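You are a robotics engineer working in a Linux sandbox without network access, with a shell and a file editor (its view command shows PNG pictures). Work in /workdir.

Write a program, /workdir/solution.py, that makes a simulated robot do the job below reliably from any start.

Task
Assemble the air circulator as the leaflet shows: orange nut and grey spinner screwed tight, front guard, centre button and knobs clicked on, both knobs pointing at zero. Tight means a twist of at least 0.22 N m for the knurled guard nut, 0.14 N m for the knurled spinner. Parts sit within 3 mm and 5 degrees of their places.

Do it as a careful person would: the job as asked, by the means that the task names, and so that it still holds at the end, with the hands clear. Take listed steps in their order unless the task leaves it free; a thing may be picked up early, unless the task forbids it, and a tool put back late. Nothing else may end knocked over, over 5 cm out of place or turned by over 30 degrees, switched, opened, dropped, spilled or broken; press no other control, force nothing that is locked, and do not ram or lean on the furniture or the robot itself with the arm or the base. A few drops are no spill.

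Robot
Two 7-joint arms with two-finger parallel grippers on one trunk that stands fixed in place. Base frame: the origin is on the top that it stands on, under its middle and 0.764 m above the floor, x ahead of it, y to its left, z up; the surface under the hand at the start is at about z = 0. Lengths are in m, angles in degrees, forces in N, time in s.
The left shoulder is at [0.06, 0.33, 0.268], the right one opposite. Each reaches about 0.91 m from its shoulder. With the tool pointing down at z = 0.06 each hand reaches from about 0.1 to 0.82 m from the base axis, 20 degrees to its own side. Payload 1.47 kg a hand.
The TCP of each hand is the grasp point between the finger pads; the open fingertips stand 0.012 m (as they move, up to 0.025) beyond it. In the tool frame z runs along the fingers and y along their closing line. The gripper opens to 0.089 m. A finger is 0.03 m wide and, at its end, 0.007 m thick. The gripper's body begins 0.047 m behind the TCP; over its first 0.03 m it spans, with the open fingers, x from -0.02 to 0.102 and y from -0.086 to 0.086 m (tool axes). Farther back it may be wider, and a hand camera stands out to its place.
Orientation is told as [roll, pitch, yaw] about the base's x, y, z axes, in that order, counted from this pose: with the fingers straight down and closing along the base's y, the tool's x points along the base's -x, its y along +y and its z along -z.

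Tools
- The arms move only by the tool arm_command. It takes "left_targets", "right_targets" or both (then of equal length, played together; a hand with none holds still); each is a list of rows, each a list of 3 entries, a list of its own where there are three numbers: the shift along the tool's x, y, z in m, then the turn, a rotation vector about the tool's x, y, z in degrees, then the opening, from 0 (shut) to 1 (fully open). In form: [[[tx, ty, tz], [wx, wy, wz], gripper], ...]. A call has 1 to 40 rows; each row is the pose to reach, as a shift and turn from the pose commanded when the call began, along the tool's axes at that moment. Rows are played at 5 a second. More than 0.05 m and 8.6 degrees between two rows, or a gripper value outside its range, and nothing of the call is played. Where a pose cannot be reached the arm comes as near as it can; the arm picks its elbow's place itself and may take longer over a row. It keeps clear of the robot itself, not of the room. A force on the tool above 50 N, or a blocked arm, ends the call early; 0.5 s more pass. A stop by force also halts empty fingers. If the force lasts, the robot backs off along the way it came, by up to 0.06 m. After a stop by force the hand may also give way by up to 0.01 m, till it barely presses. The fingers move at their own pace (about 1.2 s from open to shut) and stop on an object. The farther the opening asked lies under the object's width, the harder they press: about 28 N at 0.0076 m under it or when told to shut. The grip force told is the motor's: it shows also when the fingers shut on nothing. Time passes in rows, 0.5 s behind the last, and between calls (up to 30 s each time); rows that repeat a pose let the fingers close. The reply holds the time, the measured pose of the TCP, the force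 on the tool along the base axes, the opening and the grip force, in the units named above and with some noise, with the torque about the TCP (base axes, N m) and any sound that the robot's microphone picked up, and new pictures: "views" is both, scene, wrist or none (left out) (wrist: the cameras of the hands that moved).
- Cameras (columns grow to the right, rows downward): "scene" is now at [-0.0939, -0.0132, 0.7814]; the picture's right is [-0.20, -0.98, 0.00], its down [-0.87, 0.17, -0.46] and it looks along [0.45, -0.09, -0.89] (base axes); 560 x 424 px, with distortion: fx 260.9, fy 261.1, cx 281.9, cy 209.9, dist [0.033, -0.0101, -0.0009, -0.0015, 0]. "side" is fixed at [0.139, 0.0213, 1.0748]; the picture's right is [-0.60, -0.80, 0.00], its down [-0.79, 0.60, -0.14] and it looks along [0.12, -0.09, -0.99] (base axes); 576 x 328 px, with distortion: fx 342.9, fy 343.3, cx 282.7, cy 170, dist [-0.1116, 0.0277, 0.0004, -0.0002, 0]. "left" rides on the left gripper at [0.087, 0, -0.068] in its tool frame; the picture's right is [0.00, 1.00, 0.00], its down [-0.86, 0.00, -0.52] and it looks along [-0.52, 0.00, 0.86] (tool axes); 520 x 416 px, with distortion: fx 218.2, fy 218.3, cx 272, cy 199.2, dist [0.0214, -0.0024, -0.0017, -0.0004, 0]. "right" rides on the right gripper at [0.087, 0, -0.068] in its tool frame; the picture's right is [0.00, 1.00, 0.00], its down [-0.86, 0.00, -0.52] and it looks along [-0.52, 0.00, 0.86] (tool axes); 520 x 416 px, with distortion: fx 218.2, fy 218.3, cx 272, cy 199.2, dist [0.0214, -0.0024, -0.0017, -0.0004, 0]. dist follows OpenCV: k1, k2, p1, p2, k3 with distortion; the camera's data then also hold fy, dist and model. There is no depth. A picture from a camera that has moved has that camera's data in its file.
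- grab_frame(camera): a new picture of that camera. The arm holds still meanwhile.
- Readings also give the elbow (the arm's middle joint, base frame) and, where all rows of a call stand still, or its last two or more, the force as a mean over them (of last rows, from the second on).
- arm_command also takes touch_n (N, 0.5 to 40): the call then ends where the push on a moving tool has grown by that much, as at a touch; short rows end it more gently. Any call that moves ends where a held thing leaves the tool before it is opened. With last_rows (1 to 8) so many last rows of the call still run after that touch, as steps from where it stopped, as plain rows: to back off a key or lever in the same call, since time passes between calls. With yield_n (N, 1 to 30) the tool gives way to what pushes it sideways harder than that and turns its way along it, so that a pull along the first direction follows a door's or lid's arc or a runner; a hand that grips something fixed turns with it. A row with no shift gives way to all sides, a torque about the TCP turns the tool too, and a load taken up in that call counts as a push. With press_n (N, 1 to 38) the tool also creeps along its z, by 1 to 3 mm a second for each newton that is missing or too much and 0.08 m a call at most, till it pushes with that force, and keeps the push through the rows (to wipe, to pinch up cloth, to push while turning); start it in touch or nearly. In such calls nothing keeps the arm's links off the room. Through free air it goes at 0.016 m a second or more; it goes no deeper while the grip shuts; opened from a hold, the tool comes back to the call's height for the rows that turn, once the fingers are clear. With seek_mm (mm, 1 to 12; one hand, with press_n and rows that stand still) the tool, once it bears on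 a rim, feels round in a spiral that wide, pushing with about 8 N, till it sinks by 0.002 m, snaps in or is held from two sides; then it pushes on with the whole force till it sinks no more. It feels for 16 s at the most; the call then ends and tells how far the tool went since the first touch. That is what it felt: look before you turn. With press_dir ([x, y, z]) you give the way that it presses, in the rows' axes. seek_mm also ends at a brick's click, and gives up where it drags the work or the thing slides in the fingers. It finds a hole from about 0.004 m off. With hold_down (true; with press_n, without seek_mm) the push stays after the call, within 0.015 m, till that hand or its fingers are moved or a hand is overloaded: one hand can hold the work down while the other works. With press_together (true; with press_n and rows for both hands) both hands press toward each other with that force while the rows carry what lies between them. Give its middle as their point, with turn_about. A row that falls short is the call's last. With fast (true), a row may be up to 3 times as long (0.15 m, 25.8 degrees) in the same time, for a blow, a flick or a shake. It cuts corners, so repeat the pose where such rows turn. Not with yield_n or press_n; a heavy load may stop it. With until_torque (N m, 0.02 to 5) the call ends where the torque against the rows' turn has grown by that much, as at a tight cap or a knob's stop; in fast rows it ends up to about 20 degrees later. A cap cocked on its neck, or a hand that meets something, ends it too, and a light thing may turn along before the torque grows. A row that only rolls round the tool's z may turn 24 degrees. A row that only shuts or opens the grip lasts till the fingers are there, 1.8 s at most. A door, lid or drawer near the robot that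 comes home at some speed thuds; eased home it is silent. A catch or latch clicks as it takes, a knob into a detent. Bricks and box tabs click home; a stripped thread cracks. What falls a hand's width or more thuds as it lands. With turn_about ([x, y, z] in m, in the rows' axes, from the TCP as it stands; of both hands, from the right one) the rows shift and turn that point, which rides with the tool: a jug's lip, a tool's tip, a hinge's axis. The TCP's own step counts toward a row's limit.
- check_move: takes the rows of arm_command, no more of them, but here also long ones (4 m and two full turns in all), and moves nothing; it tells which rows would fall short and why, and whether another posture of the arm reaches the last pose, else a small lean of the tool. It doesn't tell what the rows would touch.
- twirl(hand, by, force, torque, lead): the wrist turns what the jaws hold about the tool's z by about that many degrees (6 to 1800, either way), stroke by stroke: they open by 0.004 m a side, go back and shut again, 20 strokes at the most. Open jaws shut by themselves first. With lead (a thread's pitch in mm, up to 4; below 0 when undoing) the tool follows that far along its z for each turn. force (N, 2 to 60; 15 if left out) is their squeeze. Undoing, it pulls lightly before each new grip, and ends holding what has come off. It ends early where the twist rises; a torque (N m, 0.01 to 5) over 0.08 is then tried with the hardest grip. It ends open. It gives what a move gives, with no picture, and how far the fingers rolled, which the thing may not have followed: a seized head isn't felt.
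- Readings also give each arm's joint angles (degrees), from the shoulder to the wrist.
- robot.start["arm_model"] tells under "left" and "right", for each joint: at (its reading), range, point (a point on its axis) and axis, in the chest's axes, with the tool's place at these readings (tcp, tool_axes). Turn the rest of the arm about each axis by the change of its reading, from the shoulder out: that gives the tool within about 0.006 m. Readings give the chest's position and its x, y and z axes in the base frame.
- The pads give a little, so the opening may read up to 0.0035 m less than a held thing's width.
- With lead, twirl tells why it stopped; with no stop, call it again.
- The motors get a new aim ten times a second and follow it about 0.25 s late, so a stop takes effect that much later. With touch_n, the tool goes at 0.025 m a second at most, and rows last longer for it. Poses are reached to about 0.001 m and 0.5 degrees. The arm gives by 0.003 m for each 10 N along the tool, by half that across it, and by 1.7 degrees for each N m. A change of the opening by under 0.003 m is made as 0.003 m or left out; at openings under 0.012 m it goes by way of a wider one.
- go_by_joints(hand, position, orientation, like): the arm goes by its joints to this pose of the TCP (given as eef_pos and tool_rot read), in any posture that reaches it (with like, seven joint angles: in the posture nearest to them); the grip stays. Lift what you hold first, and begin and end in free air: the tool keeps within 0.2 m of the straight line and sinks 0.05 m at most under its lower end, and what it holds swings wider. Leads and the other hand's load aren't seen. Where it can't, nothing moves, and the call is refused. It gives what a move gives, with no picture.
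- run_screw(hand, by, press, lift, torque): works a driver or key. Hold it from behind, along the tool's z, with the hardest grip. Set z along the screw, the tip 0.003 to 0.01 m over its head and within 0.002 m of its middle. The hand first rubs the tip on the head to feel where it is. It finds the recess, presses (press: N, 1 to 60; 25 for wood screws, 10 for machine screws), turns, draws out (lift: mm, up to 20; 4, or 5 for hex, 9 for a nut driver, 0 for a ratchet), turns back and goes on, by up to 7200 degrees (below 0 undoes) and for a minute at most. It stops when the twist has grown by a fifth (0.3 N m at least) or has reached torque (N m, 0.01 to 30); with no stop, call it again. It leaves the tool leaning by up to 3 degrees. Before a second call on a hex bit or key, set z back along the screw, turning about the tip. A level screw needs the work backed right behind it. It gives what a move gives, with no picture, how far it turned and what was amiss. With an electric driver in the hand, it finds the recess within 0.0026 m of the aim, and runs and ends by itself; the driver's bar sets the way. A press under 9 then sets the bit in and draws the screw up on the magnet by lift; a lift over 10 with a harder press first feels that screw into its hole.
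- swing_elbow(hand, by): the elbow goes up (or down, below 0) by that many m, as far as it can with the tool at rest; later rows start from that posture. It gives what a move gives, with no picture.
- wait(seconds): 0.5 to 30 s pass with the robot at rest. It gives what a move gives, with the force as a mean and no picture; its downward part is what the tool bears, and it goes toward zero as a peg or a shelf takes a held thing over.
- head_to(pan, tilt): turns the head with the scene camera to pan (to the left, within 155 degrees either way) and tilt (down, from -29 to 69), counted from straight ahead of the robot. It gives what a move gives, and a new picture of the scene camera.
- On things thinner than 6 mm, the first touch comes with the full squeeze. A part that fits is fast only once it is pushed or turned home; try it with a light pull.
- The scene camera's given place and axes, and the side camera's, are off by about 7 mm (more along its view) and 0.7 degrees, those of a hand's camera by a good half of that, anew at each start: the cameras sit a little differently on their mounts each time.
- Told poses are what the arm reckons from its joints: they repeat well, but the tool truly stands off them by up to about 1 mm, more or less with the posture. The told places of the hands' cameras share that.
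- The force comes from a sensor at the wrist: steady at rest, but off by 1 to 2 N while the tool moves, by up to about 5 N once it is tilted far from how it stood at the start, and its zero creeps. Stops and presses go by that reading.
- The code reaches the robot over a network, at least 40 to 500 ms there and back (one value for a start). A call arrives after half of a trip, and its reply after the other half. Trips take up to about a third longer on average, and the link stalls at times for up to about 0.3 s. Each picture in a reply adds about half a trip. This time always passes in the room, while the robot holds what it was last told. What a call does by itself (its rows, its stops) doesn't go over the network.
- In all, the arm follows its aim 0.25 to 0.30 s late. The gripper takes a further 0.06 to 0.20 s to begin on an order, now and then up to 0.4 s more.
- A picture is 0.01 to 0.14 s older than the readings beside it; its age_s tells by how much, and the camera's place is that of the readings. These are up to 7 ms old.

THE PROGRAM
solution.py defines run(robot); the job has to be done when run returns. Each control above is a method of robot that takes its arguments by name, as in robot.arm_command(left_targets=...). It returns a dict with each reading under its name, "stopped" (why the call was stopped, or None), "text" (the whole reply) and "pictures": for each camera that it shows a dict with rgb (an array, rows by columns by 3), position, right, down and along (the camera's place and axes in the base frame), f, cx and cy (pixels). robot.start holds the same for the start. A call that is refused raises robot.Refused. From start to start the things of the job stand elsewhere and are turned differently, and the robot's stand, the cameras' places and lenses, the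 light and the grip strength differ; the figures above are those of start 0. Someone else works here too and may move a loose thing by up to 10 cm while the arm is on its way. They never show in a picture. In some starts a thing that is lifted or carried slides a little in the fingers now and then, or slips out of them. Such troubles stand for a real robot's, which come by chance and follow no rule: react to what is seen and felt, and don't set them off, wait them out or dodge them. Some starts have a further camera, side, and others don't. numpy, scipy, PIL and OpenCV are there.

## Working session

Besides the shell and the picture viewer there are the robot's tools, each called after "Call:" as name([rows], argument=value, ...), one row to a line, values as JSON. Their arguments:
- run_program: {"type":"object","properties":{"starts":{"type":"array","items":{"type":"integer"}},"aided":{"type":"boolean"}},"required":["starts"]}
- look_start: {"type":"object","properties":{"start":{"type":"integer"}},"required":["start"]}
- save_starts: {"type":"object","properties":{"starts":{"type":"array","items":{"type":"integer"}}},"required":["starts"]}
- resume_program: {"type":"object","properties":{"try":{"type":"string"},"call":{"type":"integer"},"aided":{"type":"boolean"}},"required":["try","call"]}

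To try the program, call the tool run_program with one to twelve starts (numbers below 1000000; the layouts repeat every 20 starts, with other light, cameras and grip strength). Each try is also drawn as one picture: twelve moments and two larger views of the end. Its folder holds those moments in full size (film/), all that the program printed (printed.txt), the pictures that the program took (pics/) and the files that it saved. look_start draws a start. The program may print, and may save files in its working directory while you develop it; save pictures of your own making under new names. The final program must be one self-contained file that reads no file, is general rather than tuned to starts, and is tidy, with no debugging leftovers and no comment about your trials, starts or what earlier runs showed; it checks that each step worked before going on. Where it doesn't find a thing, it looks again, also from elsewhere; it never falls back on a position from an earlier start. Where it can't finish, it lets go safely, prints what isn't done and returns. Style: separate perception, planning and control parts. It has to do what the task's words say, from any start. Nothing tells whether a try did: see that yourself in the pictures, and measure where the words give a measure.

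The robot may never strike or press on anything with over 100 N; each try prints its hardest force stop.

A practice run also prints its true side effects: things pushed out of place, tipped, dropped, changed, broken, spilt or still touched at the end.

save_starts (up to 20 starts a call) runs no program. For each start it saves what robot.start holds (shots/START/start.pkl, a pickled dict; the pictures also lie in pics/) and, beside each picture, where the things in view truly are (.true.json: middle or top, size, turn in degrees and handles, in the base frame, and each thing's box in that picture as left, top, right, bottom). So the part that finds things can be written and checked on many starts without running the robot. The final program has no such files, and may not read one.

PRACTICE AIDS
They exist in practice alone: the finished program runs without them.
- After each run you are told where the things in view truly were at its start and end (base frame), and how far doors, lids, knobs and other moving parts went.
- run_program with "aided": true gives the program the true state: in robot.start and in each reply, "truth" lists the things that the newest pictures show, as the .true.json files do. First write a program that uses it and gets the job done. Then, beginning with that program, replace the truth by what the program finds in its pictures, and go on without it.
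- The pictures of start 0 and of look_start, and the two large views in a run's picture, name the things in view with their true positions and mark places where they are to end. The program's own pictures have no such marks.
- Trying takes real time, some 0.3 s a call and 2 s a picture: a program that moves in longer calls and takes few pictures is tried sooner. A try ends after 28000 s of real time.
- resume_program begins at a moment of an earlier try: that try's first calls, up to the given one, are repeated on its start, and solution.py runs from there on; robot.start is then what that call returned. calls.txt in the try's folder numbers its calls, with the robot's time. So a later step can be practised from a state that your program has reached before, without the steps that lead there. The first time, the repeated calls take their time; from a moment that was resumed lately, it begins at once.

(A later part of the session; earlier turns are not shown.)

Call:
run_program(starts=[412,413,414,415,416,417,418,419,420,421,422,423])

```text
start 412: the program ran to its end; ended at 1169 s after 573 calls; force stops 0; side effects: none; picture: runs/068_start412/film.png
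truly, at the start (base frame, m): fan motor stand middle [0.272, 0.07, 0.082], turned -90.0 degrees; rear fan guard middle [0.36, 0.345, 0.032], turned -90.0 degrees; fan rotor middle [0.204, 0.232, 0.022], turned -90.0 degrees; knurled guard nut middle [0.305, -0.055, 0.015], turned -90.0 degrees; knurled spinner middle [0.21, -0.055, 0.019], turned -90.0 degrees; front fan guard middle [0.36, -0.2, 0.038], turned -90.0 degrees; centre button middle [0.205, -0.13, 0.017], turned -90.0 degrees; fan control knob middle [0.205, 0.36, 0.018], turned -90.0 degrees; fan control knob middle [0.205, -0.22, 0.018], turned -90.0 degrees; air circulator leaflet middle [0.585, 0.15, 0.133], turned -90.0 degrees; air circulator kit board middle [0.295, 0.07, 0.005], turned -90.0 degrees; tape measure middle [0.57, -0.125, 0.033], turned -60.0 degrees; rubber mallet middle [0.31, -0.4, 0.029], turned 6.0 degrees; spray bottle trigger middle [0.617, -0.466, 0.225], turned to -0.0 degrees (shut 0.0, open 20.0)
truly, at the end (base frame, m): fan motor stand middle [0.271, 0.072, 0.082], turned -91.0 degrees; rear fan guard middle [0.309, 0.071, 0.122], turned -140.0 degrees; fan rotor middle [0.305, 0.07, 0.131], turned -121.0 degrees; knurled guard nut middle [0.309, 0.071, 0.108], turned -72.0 degrees; knurled spinner middle [0.309, 0.071, 0.154], turned -44.0 degrees; front fan guard middle [0.309, 0.071, 0.167], turned -50.0 degrees; centre button middle [0.309, 0.071, 0.195], turned -80.0 degrees; fan control knob middle [0.203, 0.104, 0.046], turned -91.0 degrees; fan control knob middle [0.202, 0.042, 0.046], turned -91.0 degrees; right tool box catch middle [0.288, -0.577, 0.132], turned to 0.0 degrees (shut 0.0, open 100.0); tool box lid middle [0.4, -0.687, 0.166], turned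 to -0.0 degrees (shut 0.0, open 105.0); yellow t-shirt middle [0.026, -0.577, 0.011], its own corners (two of the hem, then the upper outer ends) [[0.136, -0.55, 0.013], [0.135, -0.625, 0.008], [0.056, -0.644, 0.009], [0.056, -0.514, 0.011]], the middle of its top edge [0.138, -0.573, 0.009], 29% lying open; white side panel middle [0.402, 0.807, 0.107], turned -77.0 degrees
truly, parts that move: spray bottle trigger turns from 0 (shut) to 20 (open) degrees: -0 at the start, -0 to -0 on the way, -0 at the end; left tool box catch turns from 0 (shut) to 100 (open) degrees: 0 at the start, 0 to 0 on the way, 0 at the end; right tool box catch turns from 0 (shut) to 100 (open) degrees: 0 at the start, 0 to 0 on the way, 0 at the end; tool box lid turns from 0 (shut) to 105 (open) degrees: -0 at the start, -0 to -0 on the way, -0 at the end
The air circulator is assembled.

start 413: the program ran to its end; ended at 991 s after 462 calls; force stops 0; side effects: none; picture: runs/068_start413/film.png
truly, at the start (base frame, m): fan motor stand middle [0.362, -0.196, 0.082], turned -93.0 degrees; rear fan guard middle [0.408, 0.082, 0.032], turned -90.0 degrees; fan rotor middle [0.252, -0.031, 0.022], turned -90.0 degrees; knurled guard nut middle [0.343, -0.309, 0.015], turned 95.0 degrees; knurled spinner middle [0.256, -0.317, 0.019], turned -90.0 degrees; front fan guard middle [0.405, -0.463, 0.038], turned -90.0 degrees; centre button middle [0.25, -0.392, 0.017], turned -90.0 degrees; fan control knob middle [0.254, 0.098, 0.018], turned -90.0 degrees; fan control knob middle [0.25, -0.482, 0.018], turned -90.0 degrees; air circulator kit board middle [0.342, -0.193, 0.005], turned -90.0 degrees; air circulator leaflet middle [0.63, -0.145, 0.133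], turned -91.0 degrees; tape measure middle [0.62, -0.425, 0.033], turned -60.0 degrees
truly, at the end (base frame, m): fan motor stand middle [0.361, -0.197, 0.082], turned -93.0 degrees; rear fan guard middle [0.401, -0.199, 0.122], turned -91.0 degrees; fan rotor middle [0.396, -0.199, 0.131], turned -131.0 degrees; knurled guard nut middle [0.4, -0.199, 0.108], turned -171.0 degrees; knurled spinner middle [0.4, -0.199, 0.154], turned -100.0 degrees; front fan guard middle [0.401, -0.199, 0.167], turned -50.0 degrees; centre button middle [0.401, -0.199, 0.195], turned -50.0 degrees; fan control knob middle [0.295, -0.162, 0.046], turned -93.0 degrees; fan control knob middle [0.291, -0.224, 0.046], turned -93.0 degrees; right tool box catch middle [0.338, -0.877, 0.132], turned to 0.0 degrees (shut 0.0, open 100.0); white side panel middle [0.414, 0.762, 0.116], turned -80.0 degrees
truly, parts that move: right tool box catch turns from 0 (shut) to 100 (open) degrees: 0 at the start, 0 to 0 on the way, 0 at the end; spray bottle trigger turns from 0 (shut) to 20 (open) degrees: -0 at the start, -0 to -0 on the way, -0 at the end; left tool box catch turns from 0 (shut) to 100 (open) degrees: 0 at the start, 0 to 0 on the way, 0 at the end
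The air circulator is assembled.

start 414: the program ran to its end; ended at 1187 s after 586 calls; force stops 0; side effects: none; picture: runs/068_start414/film.png
truly, at the start (base frame, m): fan motor stand middle [0.272, -0.03, 0.082], turned -90.0 degrees; rear fan guard middle [0.36, 0.245, 0.032], turned -90.0 degrees; fan rotor middle [0.204, 0.132, 0.022], turned -90.0 degrees; knurled guard nut middle [0.32, -0.142, 0.015], turned -166.0 degrees; knurled spinner middle [0.21, -0.155, 0.019], turned -90.0 degrees; front fan guard middle [0.36, -0.3, 0.038], turned -90.0 degrees; centre button middle [0.205, -0.23, 0.017], turned -90.0 degrees; fan control knob middle [0.205, 0.26, 0.018], turned -90.0 degrees; fan control knob middle [0.205, -0.32, 0.018], turned -90.0 degrees; air circulator leaflet middle [0.59, 0.054, 0.133], turned -91.0 degrees; spray bottle trigger middle [0.617, -0.566, 0.225], turned to -0.0 degrees (shut 0.0, open 20.0); left tool box catch middle [0.512, -0.677, 0.132], turned to 0.0 degrees (shut 0.0, open 100.0); right tool box catch middle [0.288, -0.677, 0.132], turned to 0.0 degrees (shut 0.0, open 100.0); rubber mallet middle [0.31, -0.5, 0.029], turned 6.0 degrees; air circulator kit board middle [0.295, -0.03, 0.005], turned -90.0 degrees; tool box lid middle [0.4, -0.787, 0.166], turned to -0.0 degrees (shut 0.0, open 105.0)
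truly, at the end (base frame, m): fan motor stand middle [0.272, -0.03, 0.082], turned -92.0 degrees; rear fan guard middle [0.31, -0.031, 0.122], turned -130.0 degrees; fan rotor middle [0.307, -0.032, 0.131], turned -131.0 degrees; knurled guard nut middle [0.31, -0.031, 0.108], turned -27.0 degrees; knurled spinner middle [0.31, -0.031, 0.154], turned -11.0 degrees; front fan guard middle [0.31, -0.031, 0.167], turned -51.0 degrees; centre button middle [0.31, -0.031, 0.195], turned -60.0 degrees; fan control knob middle [0.205, 0.004, 0.046], turned -92.0 degrees; fan control knob middle [0.202, -0.058, 0.046], turned -92.0 degrees; right tool box catch middle [0.288, -0.677, 0.132], turned to 0.0 degrees (shut 0.0, open 100.0); tool box lid middle [0.4, -0.787, 0.166], turned to -0.0 degrees (shut 0.0, open 105.0); yellow t-shirt middle [0.027, -0.677, 0.011], its own corners (two of the hem, then the upper outer ends) [[0.136, -0.65, 0.013], [0.135, -0.725, 0.008], [0.056, -0.744, 0.009], [0.056, -0.614, 0.011]], the middle of its top edge [0.138, -0.673, 0.009], 29% lying open; white side panel middle [0.401, 0.707, 0.107], turned -77.0 degrees
truly, parts that move: spray bottle trigger turns from 0 (shut) to 20 (open) degrees: -0 at the start, -0 to -0 on the way, -0 at the end; left tool box catch turns from 0 (shut) to 100 (open) degrees: 0 at the start, 0 to 0 on the way, 0 at the end; right tool box catch turns from 0 (shut) to 100 (open) degrees: 0 at the start, 0 to 0 on the way, 0 at the end; tool box lid turns from 0 (shut) to 105 (open) degrees: -0 at the start, -0 to -0 on the way, -0 at the end
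Mishap: the guard nut slipped out of the fingers.
The air circulator is assembled.

start 415: the program ran to its end; ended at 2123 s after 1175 calls; force stops 0; side effects: none; picture: runs/068_start415/film.png
truly, at the start (base frame, m): fan motor stand middle [0.339, -0.132, 0.082], turned -95.0 degrees; rear fan guard middle [0.36, 0.145, 0.032], turned -90.0 degrees; fan rotor middle [0.204, 0.032, 0.022], turned -90.0 degrees; knurled guard nut middle [0.31, -0.269, 0.015], turned 83.0 degrees; knurled spinner middle [0.21, -0.255, 0.019], turned -90.0 degrees; front fan guard middle [0.36, -0.4, 0.038], turned -90.0 degrees; centre button middle [0.205, -0.33, 0.017], turned -90.0 degrees; fan control knob middle [0.205, 0.16, 0.018], turned -90.0 degrees; fan control knob middle [0.205, -0.42, 0.018], turned -90.0 degrees; rubber mallet middle [0.31, -0.6, 0.029], turned 6.0 degrees; spray bottle trigger middle [0.617, -0.666, 0.225], turned to -0.0 degrees (shut 0.0, open 20.0); right tool box catch middle [0.288, -0.777, 0.132], turned to 0.0 degrees (shut 0.0, open 100.0); air circulator leaflet middle [0.59, -0.045, 0.133], turned -90.0 degrees; left tool box catch middle [0.512, -0.777, 0.132], turned to 0.0 degrees (shut 0.0, open 100.0); air circulator kit board middle [0.295, -0.13, 0.005], turned -90.0 degrees; spray bottle middle [0.63, -0.7, 0.135], turned -70.0 degrees
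truly, at the end (base frame, m): fan motor stand middle [0.338, -0.132, 0.082], turned -96.0 degrees; rear fan guard middle [0.36, 0.145, 0.032], turned -90.0 degrees; fan rotor middle [0.204, 0.032, 0.022], turned -90.0 degrees; knurled guard nut middle [0.312, -0.273, 0.015], turned -138.0 degrees; knurled spinner middle [0.185, -0.109, 0.019], turned -51.0 degrees; front fan guard middle [0.36, -0.4, 0.038], turned -90.0 degrees; centre button middle [0.269, -0.221, 0.017], turned 20.0 degrees; fan control knob middle [0.273, -0.095, 0.046], turned -94.0 degrees; fan control knob middle [0.267, -0.156, 0.046], turned -95.0 degrees; right tool box catch middle [0.288, -0.777, 0.132], turned to 0.0 degrees (shut 0.0, open 100.0); tool box lid middle [0.4, -0.887, 0.166], turned to -0.0 degrees (shut 0.0, open 105.0); white side panel middle [0.401, 0.607, 0.107], turned -77.0 degrees; white side panel middle [0.364, 0.862, 0.116], turned -80.0 degrees; yellow t-shirt middle [0.027, -0.777, 0.011], its own corners (two of the hem, then the upper outer ends) [[0.136, -0.75, 0.013], [0.135, -0.825, 0.008], [0.056, -0.844, 0.009], [0.056, -0.714, 0.011]], the middle of its top edge [0.138, -0.773, 0.009], 29% lying open; clear screwdriver middle [0.233, 0.654, 0.006], turned -87.0 degrees
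truly, parts that move: spray bottle trigger turns from 0 (shut) to 20 (open) degrees: -0 at the start, -0 to -0 on the way, -0 at the end; right tool box catch turns from 0 (shut) to 100 (open) degrees: 0 at the start, 0 to 0 on the way, 0 at the end; left tool box catch turns from 0 (shut) to 100 (open) degrees: 0 at the start, 0 to 0 on the way, 0 at the end; tool box lid turns from 0 (shut) to 105 (open) degrees: -0 at the start, -0 to -0 on the way, -0 at the end
Mishap: the centre button slipped out of the fingers.
Moving the guard nut to get at the centre button.
Moving the guard nut to get at the centre button.
Moving the guard nut to get at the centre button.
Moving the guard nut to get at the centre button.
Moving the guard nut to get at the centre button.
Moving the guard nut to get at the centre button.
Moving the guard nut to get at the centre button.
Moving the guard nut to get at the centre button.
Moving the guard nut to get at the centre button.
Moving the guard nut to get at the centre button.
Moving the guard nut to get at the centre button.
Moving the guard nut to get at the centre button.
Moving the guard nut to get at the centre button.
Moving the guard nut to get at the centre button.
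Mishap: the centre button is out of reach.
Mishap: the centre button is out of reach.
Not done: the rear guard is not mounted; the guard nut is not mounted; the rotor is not mounted; the spinner is not mounted; the front guard is not mounted; the centre button is not mounted.

start 416: the program ran to its end; ended at 1028 s after 532 calls; force stops 0; side effects: none; picture: runs/068_start416/film.png
truly, at the start (base frame, m): fan motor stand middle [0.272, -0.23, 0.082], turned -90.0 degrees; rear fan guard middle [0.36, 0.045, 0.032], turned -90.0 degrees; fan rotor middle [0.204, -0.068, 0.022], turned -90.0 degrees; knurled guard nut middle [0.305, -0.355, 0.015], turned -90.0 degrees; knurled spinner middle [0.21, -0.355, 0.019], turned -90.0 degrees; front fan guard middle [0.36, -0.5, 0.038], turned -90.0 degrees; centre button middle [0.205, -0.43, 0.017], turned -90.0 degrees; fan control knob middle [0.205, 0.06, 0.018], turned -90.0 degrees; fan control knob middle [0.205, -0.52, 0.018], turned -90.0 degrees; air circulator leaflet middle [0.58, -0.133, 0.133], turned -90.0 degrees; right tool box catch middle [0.288, -0.877, 0.132], turned to 0.0 degrees (shut 0.0, open 100.0); yellow t-shirt middle [0.027, -0.877, 0.011], its own corners (two of the hem, then the upper outer ends) [[0.136, -0.85, 0.013], [0.135, -0.925, 0.008], [0.056, -0.944, 0.009], [0.056, -0.814, 0.011]], the middle of its top edge [0.138, -0.873, 0.009], 29% lying open; blue cloth middle [0.45, 0.245, 0.012], its own corners [[0.405, 0.294, 0.003], [0.4, 0.284, 0.009], [0.385, 0.274, 0.009], [0.402, 0.292, 0.021]], 29% lying open; teal cloth middle [0.585, 0.239, 0.021], its own corners [[0.615, 0.256, 0.003], [0.65, 0.176, 0.013], [0.544, 0.12, 0.005], [0.551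, 0.337, 0.007]], 30% lying open; air circulator kit board middle [0.295, -0.23, 0.005], turned -90.0 degrees
truly, at the end (base frame, m): fan motor stand middle [0.27, -0.231, 0.082], turned -91.0 degrees; rear fan guard middle [0.309, -0.232, 0.122], turned -101.0 degrees; fan rotor middle [0.304, -0.232, 0.131], turned -130.0 degrees; knurled guard nut middle [0.309, -0.231, 0.108], turned -20.0 degrees; knurled spinner middle [0.309, -0.231, 0.154], turned -88.0 degrees; front fan guard middle [0.309, -0.232, 0.167], turned -40.0 degrees; centre button middle [0.309, -0.232, 0.195], turned -39.0 degrees; fan control knob middle [0.202, -0.199, 0.046], turned -91.0 degrees; fan control knob middle [0.201, -0.261, 0.046], turned -91.0 degrees; right tool box catch middle [0.288, -0.877, 0.132], turned to 0.0 degrees (shut 0.0, open 100.0); white side panel middle [0.364, 0.762, 0.116], turned -80.0 degrees
truly, parts that move: right tool box catch turns from 0 (shut) to 100 (open) degrees: 0 at the start, 0 to 0 on the way, 0 at the end; spray bottle trigger turns from 0 (shut) to 20 (open) degrees: -0 at the start, -0 to -0 on the way, -0 at the end
Mishap: the knob has moved.
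Mishap: the knob has moved.
The air circulator is assembled.

start 417: the program ran to its end; ended at 1202 s after 569 calls; force stops 0; side effects: none; picture: runs/068_start417/film.png
truly, at the start (base frame, m): fan motor stand middle [0.349, 0.017, 0.082], turned -89.0 degrees; rear fan guard middle [0.404, 0.312, 0.032], turned -89.0 degrees; fan rotor middle [0.25, 0.196, 0.022], turned -89.0 degrees; knurled guard nut middle [0.354, -0.089, 0.015], turned -89.0 degrees; knurled spinner middle [0.259, -0.09, 0.019], turned -89.0 degrees; front fan guard middle [0.43, -0.223, 0.038], turned -4.0 degrees; centre button middle [0.255, -0.165, 0.017], turned -89.0 degrees; fan control knob middle [0.248, 0.325, 0.018], turned -89.0 degrees; fan control knob middle [0.257, -0.255, 0.018], turned -89.0 degrees; air circulator kit board middle [0.343, 0.036, 0.005], turned -89.0 degrees; tape measure middle [0.62, -0.175, 0.033], turned -60.0 degrees; rubber mallet middle [0.36, -0.45, 0.029], turned 6.0 degrees; air circulator leaflet middle [0.635, 0.1, 0.133], turned -90.0 degrees; spray bottle trigger middle [0.667, -0.516, 0.225], turned to -0.0 degrees (shut 0.0, open 20.0); sponge middle [0.68, -0.38, 0.016]; right tool box catch middle [0.338, -0.627, 0.132], turned to 0.0 degrees (shut 0.0, open 100.0)
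truly, at the end (base frame, m): fan motor stand middle [0.348, 0.017, 0.082], turned -89.0 degrees; rear fan guard middle [0.387, 0.018, 0.122], turned -171.0 degrees; fan rotor middle [0.383, 0.014, 0.131], turned -99.0 degrees; knurled guard nut middle [0.387, 0.017, 0.108], turned 51.0 degrees; knurled spinner middle [0.387, 0.017, 0.154], turned -33.0 degrees; front fan guard middle [0.387, 0.018, 0.167], turned 26.0 degrees; centre button middle [0.387, 0.018, 0.195], turned -79.0 degrees; fan control knob middle [0.28, -0.015, 0.046], turned -89.0 degrees; fan control knob middle [0.279, 0.047, 0.046], turned -90.0 degrees; right tool box catch middle [0.338, -0.627, 0.132], turned to 0.0 degrees (shut 0.0, open 100.0); yellow t-shirt middle [0.076, -0.627, 0.011], its own corners (two of the hem, then the upper outer ends) [[0.186, -0.6, 0.013], [0.185, -0.675, 0.008], [0.106, -0.694, 0.009], [0.106, -0.564, 0.011]], the middle of its top edge [0.188, -0.623, 0.009], 29% lying open; tool box lid middle [0.45, -0.737, 0.166], turned to -0.0 degrees (shut 0.0, open 105.0)
truly, parts that move: spray bottle trigger turns from 0 (shut) to 20 (open) degrees: -0 at the start, -0 to -0 on the way, -0 at the end; right tool box catch turns from 0 (shut) to 100 (open) degrees: 0 at the start, 0 to 0 on the way, 0 at the end; left tool box catch turns from 0 (shut) to 100 (open) degrees: 0 at the start, 0 to 0 on the way, 0 at the end; tool box lid turns from 0 (shut) to 105 (open) degrees: -0 at the start, -0 to -0 on the way, -0 at the end
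Mishap: the knob is not where it was.
The air circulator is assembled.

start 418: the program ran to its end; ended at 996 s after 547 calls; force stops 0; side effects: none; picture: runs/068_start418/film.png
truly, at the start (base frame, m): fan motor stand middle [0.371, 0.118, 0.082], turned -14.0 degrees; rear fan guard middle [0.36, 0.345, 0.032], turned -90.0 degrees; fan rotor middle [0.204, 0.232, 0.022], turned -90.0 degrees; knurled guard nut middle [0.305, -0.055, 0.015], turned -90.0 degrees; knurled spinner middle [0.21, -0.055, 0.019], turned -90.0 degrees; front fan guard middle [0.36, -0.2, 0.038], turned -90.0 degrees; centre button middle [0.205, -0.13, 0.017], turned -90.0 degrees; fan control knob middle [0.205, 0.36, 0.018], turned -90.0 degrees; fan control knob middle [0.205, -0.22, 0.018], turned -90.0 degrees; tape measure middle [0.57, -0.125, 0.033], turned -60.0 degrees; air circulator leaflet middle [0.585, 0.15, 0.133], turned -90.0 degrees; air circulator kit board middle [0.295, 0.07, 0.005], turned -90.0 degrees; rubber mallet middle [0.31, -0.4, 0.029], turned 6.0 degrees; spray bottle trigger middle [0.617, -0.466, 0.225], turned to -0.0 degrees (shut 0.0, open 20.0); sponge middle [0.63, -0.33, 0.016]; spray bottle middle [0.63, -0.5, 0.135], turned -70.0 degrees
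truly, at the end (base frame, m): fan motor stand middle [0.37, 0.117, 0.082], turned -13.0 degrees; rear fan guard middle [0.379, 0.154, 0.122], turned -109.0 degrees; fan rotor middle [0.379, 0.15, 0.131], turned -45.0 degrees; knurled guard nut middle [0.379, 0.154, 0.108], turned -61.0 degrees; knurled spinner middle [0.379, 0.154, 0.154], turned -51.0 degrees; front fan guard middle [0.379, 0.154, 0.167], turned -46.0 degrees; centre button middle [0.379, 0.154, 0.195], turned -80.0 degrees; fan control knob middle [0.324, 0.058, 0.046], turned -12.0 degrees; fan control knob middle [0.384, 0.043, 0.046], turned -14.0 degrees; right tool box catch middle [0.288, -0.577, 0.132], turned to 0.0 degrees (shut 0.0, open 100.0); tool box lid middle [0.4, -0.687, 0.166], turned to -0.0 degrees (shut 0.0, open 105.0); yellow t-shirt middle [0.026, -0.577, 0.011], its own corners (two of the hem, then the upper outer ends) [[0.136, -0.55, 0.013], [0.135, -0.625, 0.008], [0.056, -0.644, 0.009], [0.056, -0.514, 0.011]], the middle of its top edge [0.138, -0.573, 0.009], 29% lying open; white side panel middle [0.402, 0.807, 0.107], turned -77.0 degrees
truly, parts that move: spray bottle trigger turns from 0 (shut) to 20 (open) degrees: -0 at the start, -0 to -0 on the way, -0 at the end; left tool box catch turns from 0 (shut) to 100 (open) degrees: 0 at the start, 0 to 0 on the way, 0 at the end; right tool box catch turns from 0 (shut) to 100 (open) degrees: 0 at the start, 0 to 0 on the way, 0 at the end; tool box lid turns from 0 (shut) to 105 (open) degrees: -0 at the start, -0 to -0 on the way, -0 at the end
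The air circulator is assembled.

start 419: the program ran to its end; ended at 1111 s after 529 calls; force stops 0; side effects: none; picture: runs/068_start419/film.png
truly, at the start (base frame, m): fan motor stand middle [0.315, 0.03, 0.082], turned -90.0 degrees; rear fan guard middle [0.406, 0.304, 0.032], turned -90.0 degrees; fan rotor middle [0.249, 0.192, 0.022], turned -90.0 degrees; knurled guard nut middle [0.348, -0.095, 0.015], turned -90.0 degrees; knurled spinner middle [0.253, -0.094, 0.019], turned -90.0 degrees; front fan guard middle [0.402, -0.241, 0.038], turned -90.0 degrees; centre button middle [0.247, -0.169, 0.017], turned -90.0 degrees; fan control knob middle [0.251, 0.321, 0.018], turned -90.0 degrees; fan control knob middle [0.247, -0.259, 0.018], turned -90.0 degrees; rubber mallet middle [0.36, -0.45, 0.029], turned 6.0 degrees; air circulator kit board middle [0.339, 0.03, 0.005], turned -90.0 degrees; air circulator leaflet middle [0.639, 0.121, 0.133], turned -92.0 degrees; tape measure middle [0.62, -0.175, 0.033], turned -60.0 degrees; spray bottle trigger middle [0.667, -0.516, 0.225], turned to -0.0 degrees (shut 0.0, open 20.0); right tool box catch middle [0.338, -0.627, 0.132], turned to 0.0 degrees (shut 0.0, open 100.0); sponge middle [0.68, -0.38, 0.016]
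truly, at the end (base frame, m): fan motor stand middle [0.314, 0.029, 0.082], turned -91.0 degrees; rear fan guard middle [0.352, 0.027, 0.122], turned -131.0 degrees; fan rotor middle [0.348, 0.027, 0.131], turned -123.0 degrees; knurled guard nut middle [0.352, 0.028, 0.108], turned -123.0 degrees; knurled spinner middle [0.352, 0.028, 0.154], turned -42.0 degrees; front fan guard middle [0.352, 0.027, 0.167], turned -51.0 degrees; centre button middle [0.352, 0.027, 0.195], turned -80.0 degrees; fan control knob middle [0.246, 0.061, 0.046], turned -90.0 degrees; fan control knob middle [0.245, -0.001, 0.046], turned -90.0 degrees; right tool box catch middle [0.338, -0.627, 0.132], turned to 0.0 degrees (shut 0.0, open 100.0); yellow t-shirt middle [0.076, -0.627, 0.011], its own corners (two of the hem, then the upper outer ends) [[0.186, -0.6, 0.013], [0.185, -0.675, 0.008], [0.106, -0.694, 0.009], [0.106, -0.564, 0.011]], the middle of its top edge [0.188, -0.623, 0.009], 29% lying open; tool box lid middle [0.45, -0.737, 0.166], turned to -0.0 degrees (shut 0.0, open 105.0)
truly, parts that move: spray bottle trigger turns from 0 (shut) to 20 (open) degrees: -0 at the start, -0 to -0 on the way, -0 at the end; right tool box catch turns from 0 (shut) to 100 (open) degrees: 0 at the start, 0 to 0 on the way, 0 at the end; left tool box catch turns from 0 (shut) to 100 (open) degrees: 0 at the start, 0 to 0 on the way, 0 at the end; tool box lid turns from 0 (shut) to 105 (open) degrees: -0 at the start, -0 to -0 on the way, -0 at the end
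The air circulator is assembled.

start 420: the program ran to its end; ended at 1101 s after 545 calls; force stops 0; side effects: none; picture: runs/068_start420/film.png
truly, at the start (base frame, m): fan motor stand middle [0.272, -0.108, 0.082], turned -90.0 degrees; rear fan guard middle [0.361, 0.167, 0.032], turned -90.0 degrees; fan rotor middle [0.205, 0.054, 0.022], turned -90.0 degrees; knurled guard nut middle [0.305, -0.233, 0.015], turned -90.0 degrees; knurled spinner middle [0.21, -0.232, 0.019], turned -90.0 degrees; front fan guard middle [0.359, -0.378, 0.038], turned -90.0 degrees; centre button middle [0.204, -0.307, 0.017], turned -90.0 degrees; fan control knob middle [0.206, 0.183, 0.018], turned -90.0 degrees; fan control knob middle [0.204, -0.397, 0.018], turned -90.0 degrees; air circulator leaflet middle [0.593, -0.021, 0.133], turned -91.0 degrees; air circulator kit board middle [0.295, -0.108, 0.005], turned -90.0 degrees; spray bottle trigger middle [0.617, -0.666, 0.225], turned to -0.0 degrees (shut 0.0, open 20.0); right tool box catch middle [0.288, -0.777, 0.132], turned to 0.0 degrees (shut 0.0, open 100.0); rubber mallet middle [0.31, -0.6, 0.029], turned 6.0 degrees; left tool box catch middle [0.512, -0.777, 0.132], turned to 0.0 degrees (shut 0.0, open 100.0); tool box lid middle [0.4, -0.887, 0.166], turned to -0.0 degrees (shut 0.0, open 105.0)
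truly, at the end (base frame, m): fan motor stand middle [0.27, -0.109, 0.082], turned -90.0 degrees; rear fan guard middle [0.309, -0.109, 0.122], turned 169.0 degrees; fan rotor middle [0.305, -0.111, 0.131], turned -121.0 degrees; knurled guard nut middle [0.309, -0.109, 0.108], turned 14.0 degrees; knurled spinner middle [0.309, -0.109, 0.154], turned -58.0 degrees; front fan guard middle [0.309, -0.109, 0.167], turned -40.0 degrees; centre button middle [0.309, -0.109, 0.195], turned -61.0 degrees; fan control knob middle [0.202, -0.078, 0.046], turned -90.0 degrees; fan control knob middle [0.202, -0.14, 0.046], turned -90.0 degrees; right tool box catch middle [0.288, -0.777, 0.132], turned to 0.0 degrees (shut 0.0, open 100.0); tool box lid middle [0.4, -0.887, 0.166], turned to -0.0 degrees (shut 0.0, open 105.0); white side panel middle [0.402, 0.607, 0.107], turned -77.0 degrees; yellow t-shirt middle [0.026, -0.777, 0.011], its own corners (two of the hem, then the upper outer ends) [[0.136, -0.75, 0.013], [0.135, -0.825, 0.008], [0.056, -0.844, 0.009], [0.055, -0.714, 0.011]], the middle of its top edge [0.138, -0.773, 0.009], 29% lying open; white side panel middle [0.364, 0.861, 0.116], turned -80.0 degrees
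truly, parts that move: spray bottle trigger turns from 0 (shut) to 20 (open) degrees: -0 at the start, -0 to -0 on the way, -0 at the end; right tool box catch turns from 0 (shut) to 100 (open) degrees: 0 at the start, 0 to 0 on the way, 0 at the end; left tool box catch turns from 0 (shut) to 100 (open) degrees: 0 at the start, 0 to 0 on the way, 0 at the end; tool box lid turns from 0 (shut) to 105 (open) degrees: -0 at the start, -0 to -0 on the way, -0 at the end
The air circulator is assembled.

start 421: the program ran to its end; ended at 1147 s after 561 calls; force stops 0; side effects: none; picture: runs/068_start421/film.png
truly, at the start (base frame, m): fan motor stand middle [0.31, 0.05, 0.082], turned -90.0 degrees; rear fan guard middle [0.399, 0.325, 0.032], turned -90.0 degrees; fan rotor middle [0.243, 0.212, 0.022], turned -90.0 degrees; knurled guard nut middle [0.364, -0.081, 0.015], turned 111.0 degrees; knurled spinner middle [0.249, -0.075, 0.019], turned -90.0 degrees; front fan guard middle [0.399, -0.22, 0.038], turned -90.0 degrees; centre button middle [0.244, -0.15, 0.017], turned -90.0 degrees; fan control knob middle [0.244, 0.34, 0.018], turned -90.0 degrees; fan control knob middle [0.244, -0.24, 0.018], turned -90.0 degrees; tape measure middle [0.62, -0.175, 0.033], turned -60.0 degrees; rubber mallet middle [0.36, -0.45, 0.029], turned 6.0 degrees; air circulator kit board middle [0.334, 0.05, 0.005], turned -90.0 degrees; air circulator leaflet middle [0.631, 0.122, 0.133], turned -91.0 degrees; spray bottle trigger middle [0.667, -0.516, 0.225], turned to -0.0 degrees (shut 0.0, open 20.0); sponge middle [0.68, -0.38, 0.016]
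truly, at the end (base frame, m): fan motor stand middle [0.309, 0.049, 0.082], turned -91.0 degrees; rear fan guard middle [0.347, 0.049, 0.122], turned -140.0 degrees; fan rotor middle [0.344, 0.047, 0.131], turned -111.0 degrees; knurled guard nut middle [0.348, 0.049, 0.108], turned -151.0 degrees; knurled spinner middle [0.348, 0.049, 0.154], turned -35.0 degrees; front fan guard middle [0.347, 0.049, 0.167], turned -60.0 degrees; centre button middle [0.347, 0.049, 0.195], turned -79.0 degrees; fan control knob middle [0.241, 0.081, 0.046], turned -89.0 degrees; fan control knob middle [0.24, 0.019, 0.046], turned -91.0 degrees; right tool box catch middle [0.338, -0.627, 0.132], turned to 0.0 degrees (shut 0.0, open 100.0); yellow t-shirt middle [0.076, -0.627, 0.011], its own corners (two of the hem, then the upper outer ends) [[0.186, -0.6, 0.013], [0.185, -0.675, 0.008], [0.106, -0.694, 0.009], [0.106, -0.564, 0.011]], the middle of its top edge [0.188, -0.623, 0.009], 29% lying open; tool box lid middle [0.45, -0.737, 0.166], turned to -0.0 degrees (shut 0.0, open 105.0)
truly, parts that move: spray bottle trigger turns from 0 (shut) to 20 (open) degrees: -0 at the start, -0 to -0 on the way, -0 at the end; right tool box catch turns from 0 (shut) to 100 (open) degrees: 0 at the start, 0 to 0 on the way, 0 at the end; left tool box catch turns from 0 (shut) to 100 (open) degrees: 0 at the start, 0 to 0 on the way, 0 at the end; tool box lid turns from 0 (shut) to 105 (open) degrees: -0 at the start, -0 to -0 on the way, -0 at the end
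Mishap: the knob has moved.
Mishap: the knob has moved.
The air circulator is assembled.

start 422: the program ran to its end; ended at 1173 s after 624 calls; force stops 0; side effects: none; picture: runs/068_start422/film.png
truly, at the start (base frame, m): fan motor stand middle [0.276, 0.07, 0.082], turned -90.0 degrees; rear fan guard middle [0.362, 0.345, 0.032], turned -90.0 degrees; fan rotor middle [0.207, 0.231, 0.022], turned -90.0 degrees; knurled guard nut middle [0.31, -0.055, 0.015], turned -90.0 degrees; knurled spinner middle [0.215, -0.056, 0.019], turned -90.0 degrees; front fan guard middle [0.366, -0.2, 0.038], turned -90.0 degrees; centre button middle [0.211, -0.131, 0.017], turned -90.0 degrees; fan control knob middle [0.207, 0.359, 0.018], turned -90.0 degrees; fan control knob middle [0.212, -0.221, 0.018], turned -90.0 degrees; tape measure middle [0.57, -0.125, 0.033], turned -60.0 degrees; air circulator leaflet middle [0.586, 0.144, 0.133], turned -90.0 degrees; air circulator kit board middle [0.299, 0.07, 0.005], turned -90.0 degrees; rubber mallet middle [0.31, -0.4, 0.029], turned 6.0 degrees; spray bottle trigger middle [0.617, -0.466, 0.225], turned to -0.0 degrees (shut 0.0, open 20.0); sponge middle [0.63, -0.33, 0.016]; spray bottle middle [0.63, -0.5, 0.135], turned -70.0 degrees
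truly, at the end (base frame, m): fan motor stand middle [0.274, 0.068, 0.082], turned -90.0 degrees; rear fan guard middle [0.312, 0.068, 0.122], turned -139.0 degrees; fan rotor middle [0.308, 0.069, 0.131], turned -143.0 degrees; knurled guard nut middle [0.312, 0.069, 0.108], turned -35.0 degrees; knurled spinner middle [0.312, 0.069, 0.154], turned -42.0 degrees; front fan guard middle [0.312, 0.068, 0.167], turned -49.0 degrees; centre button middle [0.312, 0.068, 0.195], turned -69.0 degrees; fan control knob middle [0.205, 0.099, 0.046], turned -91.0 degrees; fan control knob middle [0.205, 0.037, 0.046], turned -90.0 degrees; right tool box catch middle [0.288, -0.577, 0.132], turned to 0.0 degrees (shut 0.0, open 100.0); tool box lid middle [0.4, -0.687, 0.166], turned to -0.0 degrees (shut 0.0, open 105.0); yellow t-shirt middle [0.026, -0.577, 0.011], its own corners (two of the hem, then the upper outer ends) [[0.136, -0.55, 0.013], [0.135, -0.625, 0.008], [0.056, -0.644, 0.009], [0.056, -0.514, 0.011]], the middle of its top edge [0.138, -0.573, 0.009], 29% lying open; white side panel middle [0.402, 0.807, 0.107], turned -77.0 degrees
truly, parts that move: spray bottle trigger turns from 0 (shut) to 20 (open) degrees: -0 at the start, -0 to -0 on the way, -0 at the end; left tool box catch turns from 0 (shut) to 100 (open) degrees: 0 at the start, 0 to 0 on the way, 0 at the end; right tool box catch turns from 0 (shut) to 100 (open) degrees: 0 at the start, 0 to 0 on the way, 0 at the end; tool box lid turns from 0 (shut) to 105 (open) degrees: -0 at the start, -0 to -0 on the way, -0 at the end
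Mishap: the rotor slipped out of the fingers.
Mishap: the rotor slipped out of the fingers.
The air circulator is assembled.

start 423: the program ran to its end; ended at 1120 s after 544 calls; force stops 0; side effects: none; picture: runs/068_start423/film.png
truly, at the start (base frame, m): fan motor stand middle [0.44, 0.091, 0.082], turned -13.0 degrees; rear fan guard middle [0.412, 0.304, 0.032], turned -91.0 degrees; fan rotor middle [0.254, 0.195, 0.022], turned -91.0 degrees; knurled guard nut middle [0.347, -0.094, 0.015], turned -91.0 degrees; knurled spinner middle [0.252, -0.092, 0.019], turned -91.0 degrees; front fan guard middle [0.399, -0.24, 0.038], turned -91.0 degrees; centre button middle [0.246, -0.167, 0.017], turned -91.0 degrees; fan control knob middle [0.257, 0.323, 0.018], turned -91.0 degrees; fan control knob middle [0.244, -0.257, 0.018], turned -91.0 degrees; rubber mallet middle [0.36, -0.45, 0.029], turned 6.0 degrees; tape measure middle [0.62, -0.175, 0.033], turned -60.0 degrees; air circulator kit board middle [0.34, 0.031, 0.005], turned -91.0 degrees; air circulator leaflet middle [0.641, 0.094, 0.133], turned -89.0 degrees; spray bottle trigger middle [0.667, -0.516, 0.225], turned to -0.0 degrees (shut 0.0, open 20.0); right tool box catch middle [0.338, -0.627, 0.132], turned to 0.0 degrees (shut 0.0, open 100.0); sponge middle [0.68, -0.38, 0.016]
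truly, at the end (base frame, m): fan motor stand middle [0.438, 0.09, 0.082], turned -13.0 degrees; rear fan guard middle [0.446, 0.128, 0.122], turned -99.0 degrees; fan rotor middle [0.447, 0.123, 0.131], turned -61.0 degrees; knurled guard nut middle [0.447, 0.128, 0.108], turned -66.0 degrees; knurled spinner middle [0.447, 0.128, 0.154], turned -51.0 degrees; front fan guard middle [0.446, 0.128, 0.167], turned -62.0 degrees; centre button middle [0.446, 0.128, 0.195], turned -51.0 degrees; fan control knob middle [0.392, 0.031, 0.046], turned -11.0 degrees; fan control knob middle [0.452, 0.016, 0.046], turned -13.0 degrees; right tool box catch middle [0.338, -0.627, 0.132], turned to 0.0 degrees (shut 0.0, open 100.0); yellow t-shirt middle [0.076, -0.627, 0.011], its own corners (two of the hem, then the upper outer ends) [[0.186, -0.6, 0.013], [0.185, -0.675, 0.008], [0.106, -0.694, 0.009], [0.106, -0.564, 0.011]], the middle of its top edge [0.188, -0.623, 0.009], 29% lying open; tool box lid middle [0.45, -0.737, 0.166], turned to -0.0 degrees (shut 0.0, open 105.0)
truly, parts that move: spray bottle trigger turns from 0 (shut) to 20 (open) degrees: -0 at the start, -0 to -0 on the way, -0 at the end; right tool box catch turns from 0 (shut) to 100 (open) degrees: 0 at the start, 0 to 0 on the way, 0 at the end; left tool box catch turns from 0 (shut) to 100 (open) degrees: 0 at the start, 0 to 0 on the way, 0 at the end; tool box lid turns from 0 (shut) to 105 (open) degrees: -0 at the start, -0 to -0 on the way, -0 at the end
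The air circulator is assembled.
```

View /workdir/runs/068_start415/film.png

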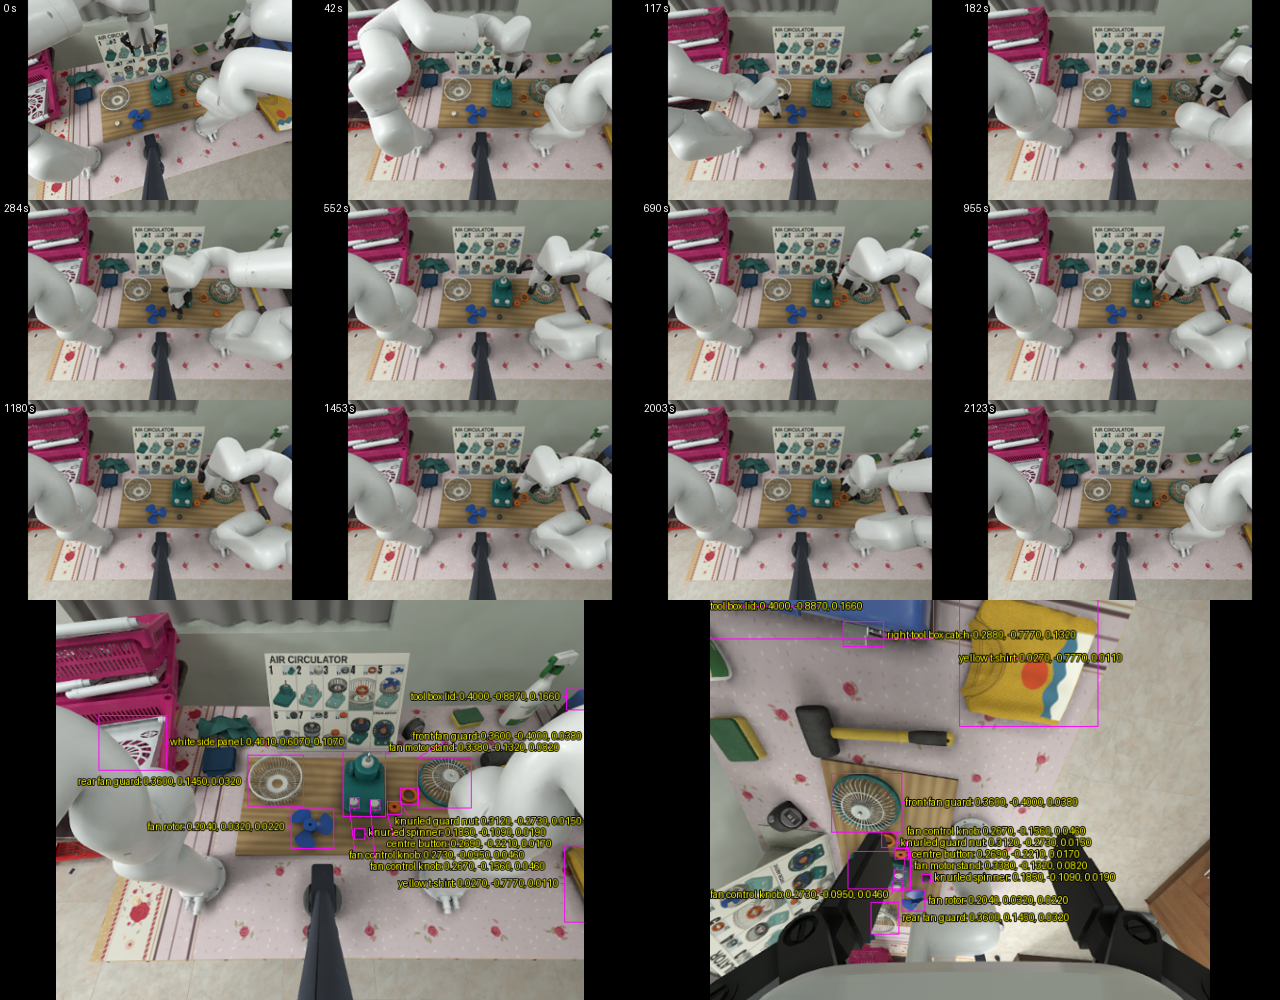

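```bash
cd /workdir && wc -l src/*.py && grep -n "^def \|^class \|^    def " solution.py | head -260
```

```text
    88 src/10_geometry.py
    44 src/15_gripper.py
   195 src/20_kit.py
    93 src/30_view.py
   135 src/31_search.py
    99 src/32_fit.py
   100 src/34_stray.py
    82 src/40_kinematics.py
   180 src/42_scene.py
   362 src/44_planner.py
   194 src/50_hand.py
   260 src/52_workplace.py
   385 src/60_job.py
  2217 total
23:def wrap(angle):
27:def unit(angle):
32:def bearing(vector):
36:def normalised(vectors):
40:def level_distance(a, b):
44:def at_height(point, z):
48:def about_z(angle):
52:def tipping(tilt, heading):
58:class Pose:
68:    def axes(self):
72:    def shifted(self, shift):
75:    def at(self, z):
78:    def backed(self, distance):
82:    def steep(self):
86:    def resembles(self, other):
96:def fingertip(opening):
111:def finger_blocks(opening):
123:def block_points(block, spacing=1.0):
125:    def steps(start, end):
141:class Outline:
150:    def shifted(self, shift):
155:class Band:
164:class Edge:
174:class Looks:
182:class Part:
201:    def radius(self):
205:    def height(self):
209:    def colour(self):
213:    def lies_loose(self):
217:    def small(self):
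222:    def sides(self):
226:    def half_height(self, tilt):
230:    def middle(self, place):
233:    def laid(self, spot, tilt, heading, yaw=0.0):
238:    def turned_over(self, place):
241:    def hull(self):
245:def rings(*profile):
249:def plate(back, front, side, corner, heights):
334:def ramp(values, low, high):
338:def tints(colours):
342:class View:
345:    def __init__(self, picture, mount=np.zeros(6), wood=None):
355:    def remount(self, mount):
360:    def commonest_colour(self):
368:    def wood_colour(self, expected):
378:    def hide(self, points):
384:    def project(self, points):
396:    def pixel_size(self, point):
399:    def map(self, name):
417:    def sample(self, image, pixels):
424:class Place:
432:    def axes(self):
436:    def tilt(self):
439:    def tilt_toward(self, heading):
442:    def to_base(self, points):
445:    def to_local(self, points):
450:class Area:
455:    def grown(self, margin):
458:    def grid(self, cell):
462:    def inset(self, points):
467:def around(point, half):
471:def find_board(views):
488:def ring_kernel(radii, cell):
495:def likeness(view, bands, grid, cell):
506:def search(views, part, area, count=1, least=0.5):
521:def stand_bearing(views, position):
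531:def pointer_bearing(view, position):
549:def blade_sweep(views, place):
558:def contour(view, outline, place, count=60):
573:def trace(view, outline, place, reach):
593:def misses(view, place, edges):
598:def pull_in(view, outlines, place, radius):
613:def fit(views, outlines, place, height=1e-5, yaw=1e-3, mount=None):
621:    def apply(state):
628:    def errors(state):
644:def recognise(view, part, area, count=1, height=1e-5):
657:def blob_map(view, looks, grid, cell):
668:def blobs(views, part, area, count):
683:def silhouettes(view, profile, feet, axes, count):
696:def evenly(polygons):
705:def edge_match(view, part, feet, axes, blur):
728:def laid_down(part, middles, axes, ground):
737:def examine(views, part, point, ground=None):
761:class Arm:
767:    def __init__(self, start, side):
781:    def azimuth(self, point):
784:    def radius(self, point):
787:    def roll(self, pose):
791:    def path(self, start, goal, step=0.03, turn=15.0):
801:    def parking(self):
805:    def forward(self, joints):
818:    def solve(self, poses):
840:class Solid:
848:    def level_gap(self, points):
852:    def distance(self, points):
859:def cylinders(part, place):
869:def block(place, xs, ys, top):
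875:class Item:
888:    def middle(self):
892:class Scene:
895:    def __init__(self):
903:    def loose(self):
906:    def item(self, part):
909:    def target(self, item, height):
912:    def on_socket(self, item):
917:    def on_stand(self, item):
921:    def deck(self):
925:    def ground(self, point):
929:    def things(self, without=None, ahead=False):
944:    def surroundings(self, item):
959:    def solids(self, without=None, ahead=False):
962:    def where(self, item):
965:    def blocker(self, item):
973:    def admits(self, item, place):
981:    def taken(self, item, place):
991:    def credit(self, item, place):
997:    def stand_outlines(self):
1014:    def guarded(self):
1020:class Grip:
1030:    def nominal(cls, part, lean, side=0.0, along=None, tilt=0.0):
1038:    def turning(cls, part, tilt, first, last):
1053:    def settles(self):
1057:    def taken(self, pose, place):
1063:    def pose(self, foot, heading):
1066:    def pose_on(self, place, heading):
1077:    def misfit(self, place, heading):
1084:    def place(self, pose):
1087:    def points(self):
1094:class Plan:
1104:def empty_hand_points(opening):
1109:def hand_points(opening, grip=None):
1113:def clearance(poses, points, solids, shifts=np.zeros((1, 1, 3)), enough=0.025):
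1127:class Planner:
1134:    def __init__(self, arms, scene):
1137:    def reachable(self, arm, poses, solids=()):
1150:    def costs(self, arm, poses, opening, solids, along_tool):
1173:    def pick_costs(self, arm, grip, place, opening, solids):
1182:    def put_costs(self, arm, grip, foot, solids, turn=0.0):
1188:    def burden(lean):
1191:    def mounting(self, item, place=None):
1209:    def quarter_turns(self, part, tilt):
1217:    def grips(self, item):
1231:    def picks(self, item, opening, solids):
1243:    def strokes(self, part, tilt, spots, solids):
1248:    def turning_costs(self, strokes, tilt, spot, solids):
1259:    def free_spots(self, item, near, count=5, apart=0.035):
1277:    def spots_for(self, item):
1281:    def relocation(self, item):
1309:    def setting_down(self, arm, grip, item):
1321:    def meeting(arm, grip):
1327:    def push(self, arm, item, heading):
1342:    def transit_height(self, poses, points, solids, lowest):
1350:    def low_way(self, poses, points, solids):
1363:    def way_out(self, pose, points, solids):
1372:    def viewpoint(self, arm, point, roll):
1385:class Trouble(Exception):
1390:class Slip(Trouble):
1395:class Refusal(Trouble):
1399:class Knock(Trouble):
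1403:class Hand:
1406:    def __init__(self, robot, arm):
1417:    def read(self, name):
1421:    def position(self):
1425:    def axes(self):
1429:    def pose(self):
1435:    def gap(self):
1438:    def call(self, tool, may_stop=False, **arguments):
1454:    def look(self):
1461:    def rest(self, seconds=0.5):
1464:    def rows(self, goal, step):
1470:    def play(self, rows, **options):
1475:    def stay(self, count=1, **options):
1478:    def open(self, opening):
1483:    def shut(self):
1487:    def miss(self, goal):
1492:    def move(self, goal, within=0.003, step=0.025):
1501:    def swing(self, goal):
1514:    def feel(self, goal, way=-UP, step=0.002, force=3.0):
1521:    def holds_fast(self):
1528:    def bear_on(self, goal):
1532:    def press(self, force):
1537:    def settle(self, force):
1545:    def ease(self):
1550:    def press_till_click(self, forces, beyond=0):
1561:    def twirl(self, turns, lead, torque):
1568:    def twist(self):
1575:class Workplace:
1578:    def __init__(self, robot):
1586:    def idle(self):
1589:    def outfit(self, hand):
1594:    def travel(self, hand, goal):
1602:    def cross(self, hand, goal):
1616:    def park(self, hand):
1620:    def use(self, arm):
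1626:    def look_from(self, hand, point, roll):
1636:    def overview(self):
1650:    def calibrate(self, hand):
1667:    def board_view(self, hand, ahead, aside, roll):
1671:    def prepare(self):
1685:    def sighting(self, views, item, area):
1695:    def identify(self, views):
1700:    def tour(self):
1706:    def survey(self):
1715:    def look_round(self, point):
1721:    def attitude(self, views, item, point):
1730:    def guesses(self, views, item, ruled_out):
1739:    def sightings(self, item):
1753:    def find(self, item):
1771:    def lies_ready(self, views, item):
1786:    def locate(self, hand, item):
1801:    def stand_in(self, view, radius):
1810:    def follow_stand(self, views, radius):
1817:    def inspect_stand(self, hand):
1827:    def shows_seated(self, view, item):
1839:class Moved(Trouble):
1844:class Stuck(Trouble):
1849:class Assembly:
1856:    def __init__(self, robot):
1861:    def run(self):
1882:    def doubt(self):
1889:    def advance(self, loose):
1908:    def retrieve(self, item):
1933:    def withdraw(self):
1945:    def free(self, hand):
1962:    def make_handy(self, item):
1974:    def relocate(self, item, plan, spot):
1979:    def turn_over(self, item, plan):
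2000:    def grasp(self, item, plan):
2018:    def close_on(self, hand, item, grip, heading):
2030:    def lift(self, hand, item):
2046:    def let_go(self, hand, part):
2051:    def put_down(self, hand, item, spot, heading):
2059:    def lower(self, hand, item):
2067:    def mount(self, item, plan):
2094:    def put_on(self, hand, item, heading):
2120:    def click(self, hand, item, grip):
2140:    def pointer_error(self, hand, item):
2147:    def aim(self, hand, item, grip):
2162:    def screw(self, hand, item):
2189:    def tighten(self, hand, item):
2209:def run(robot):
```

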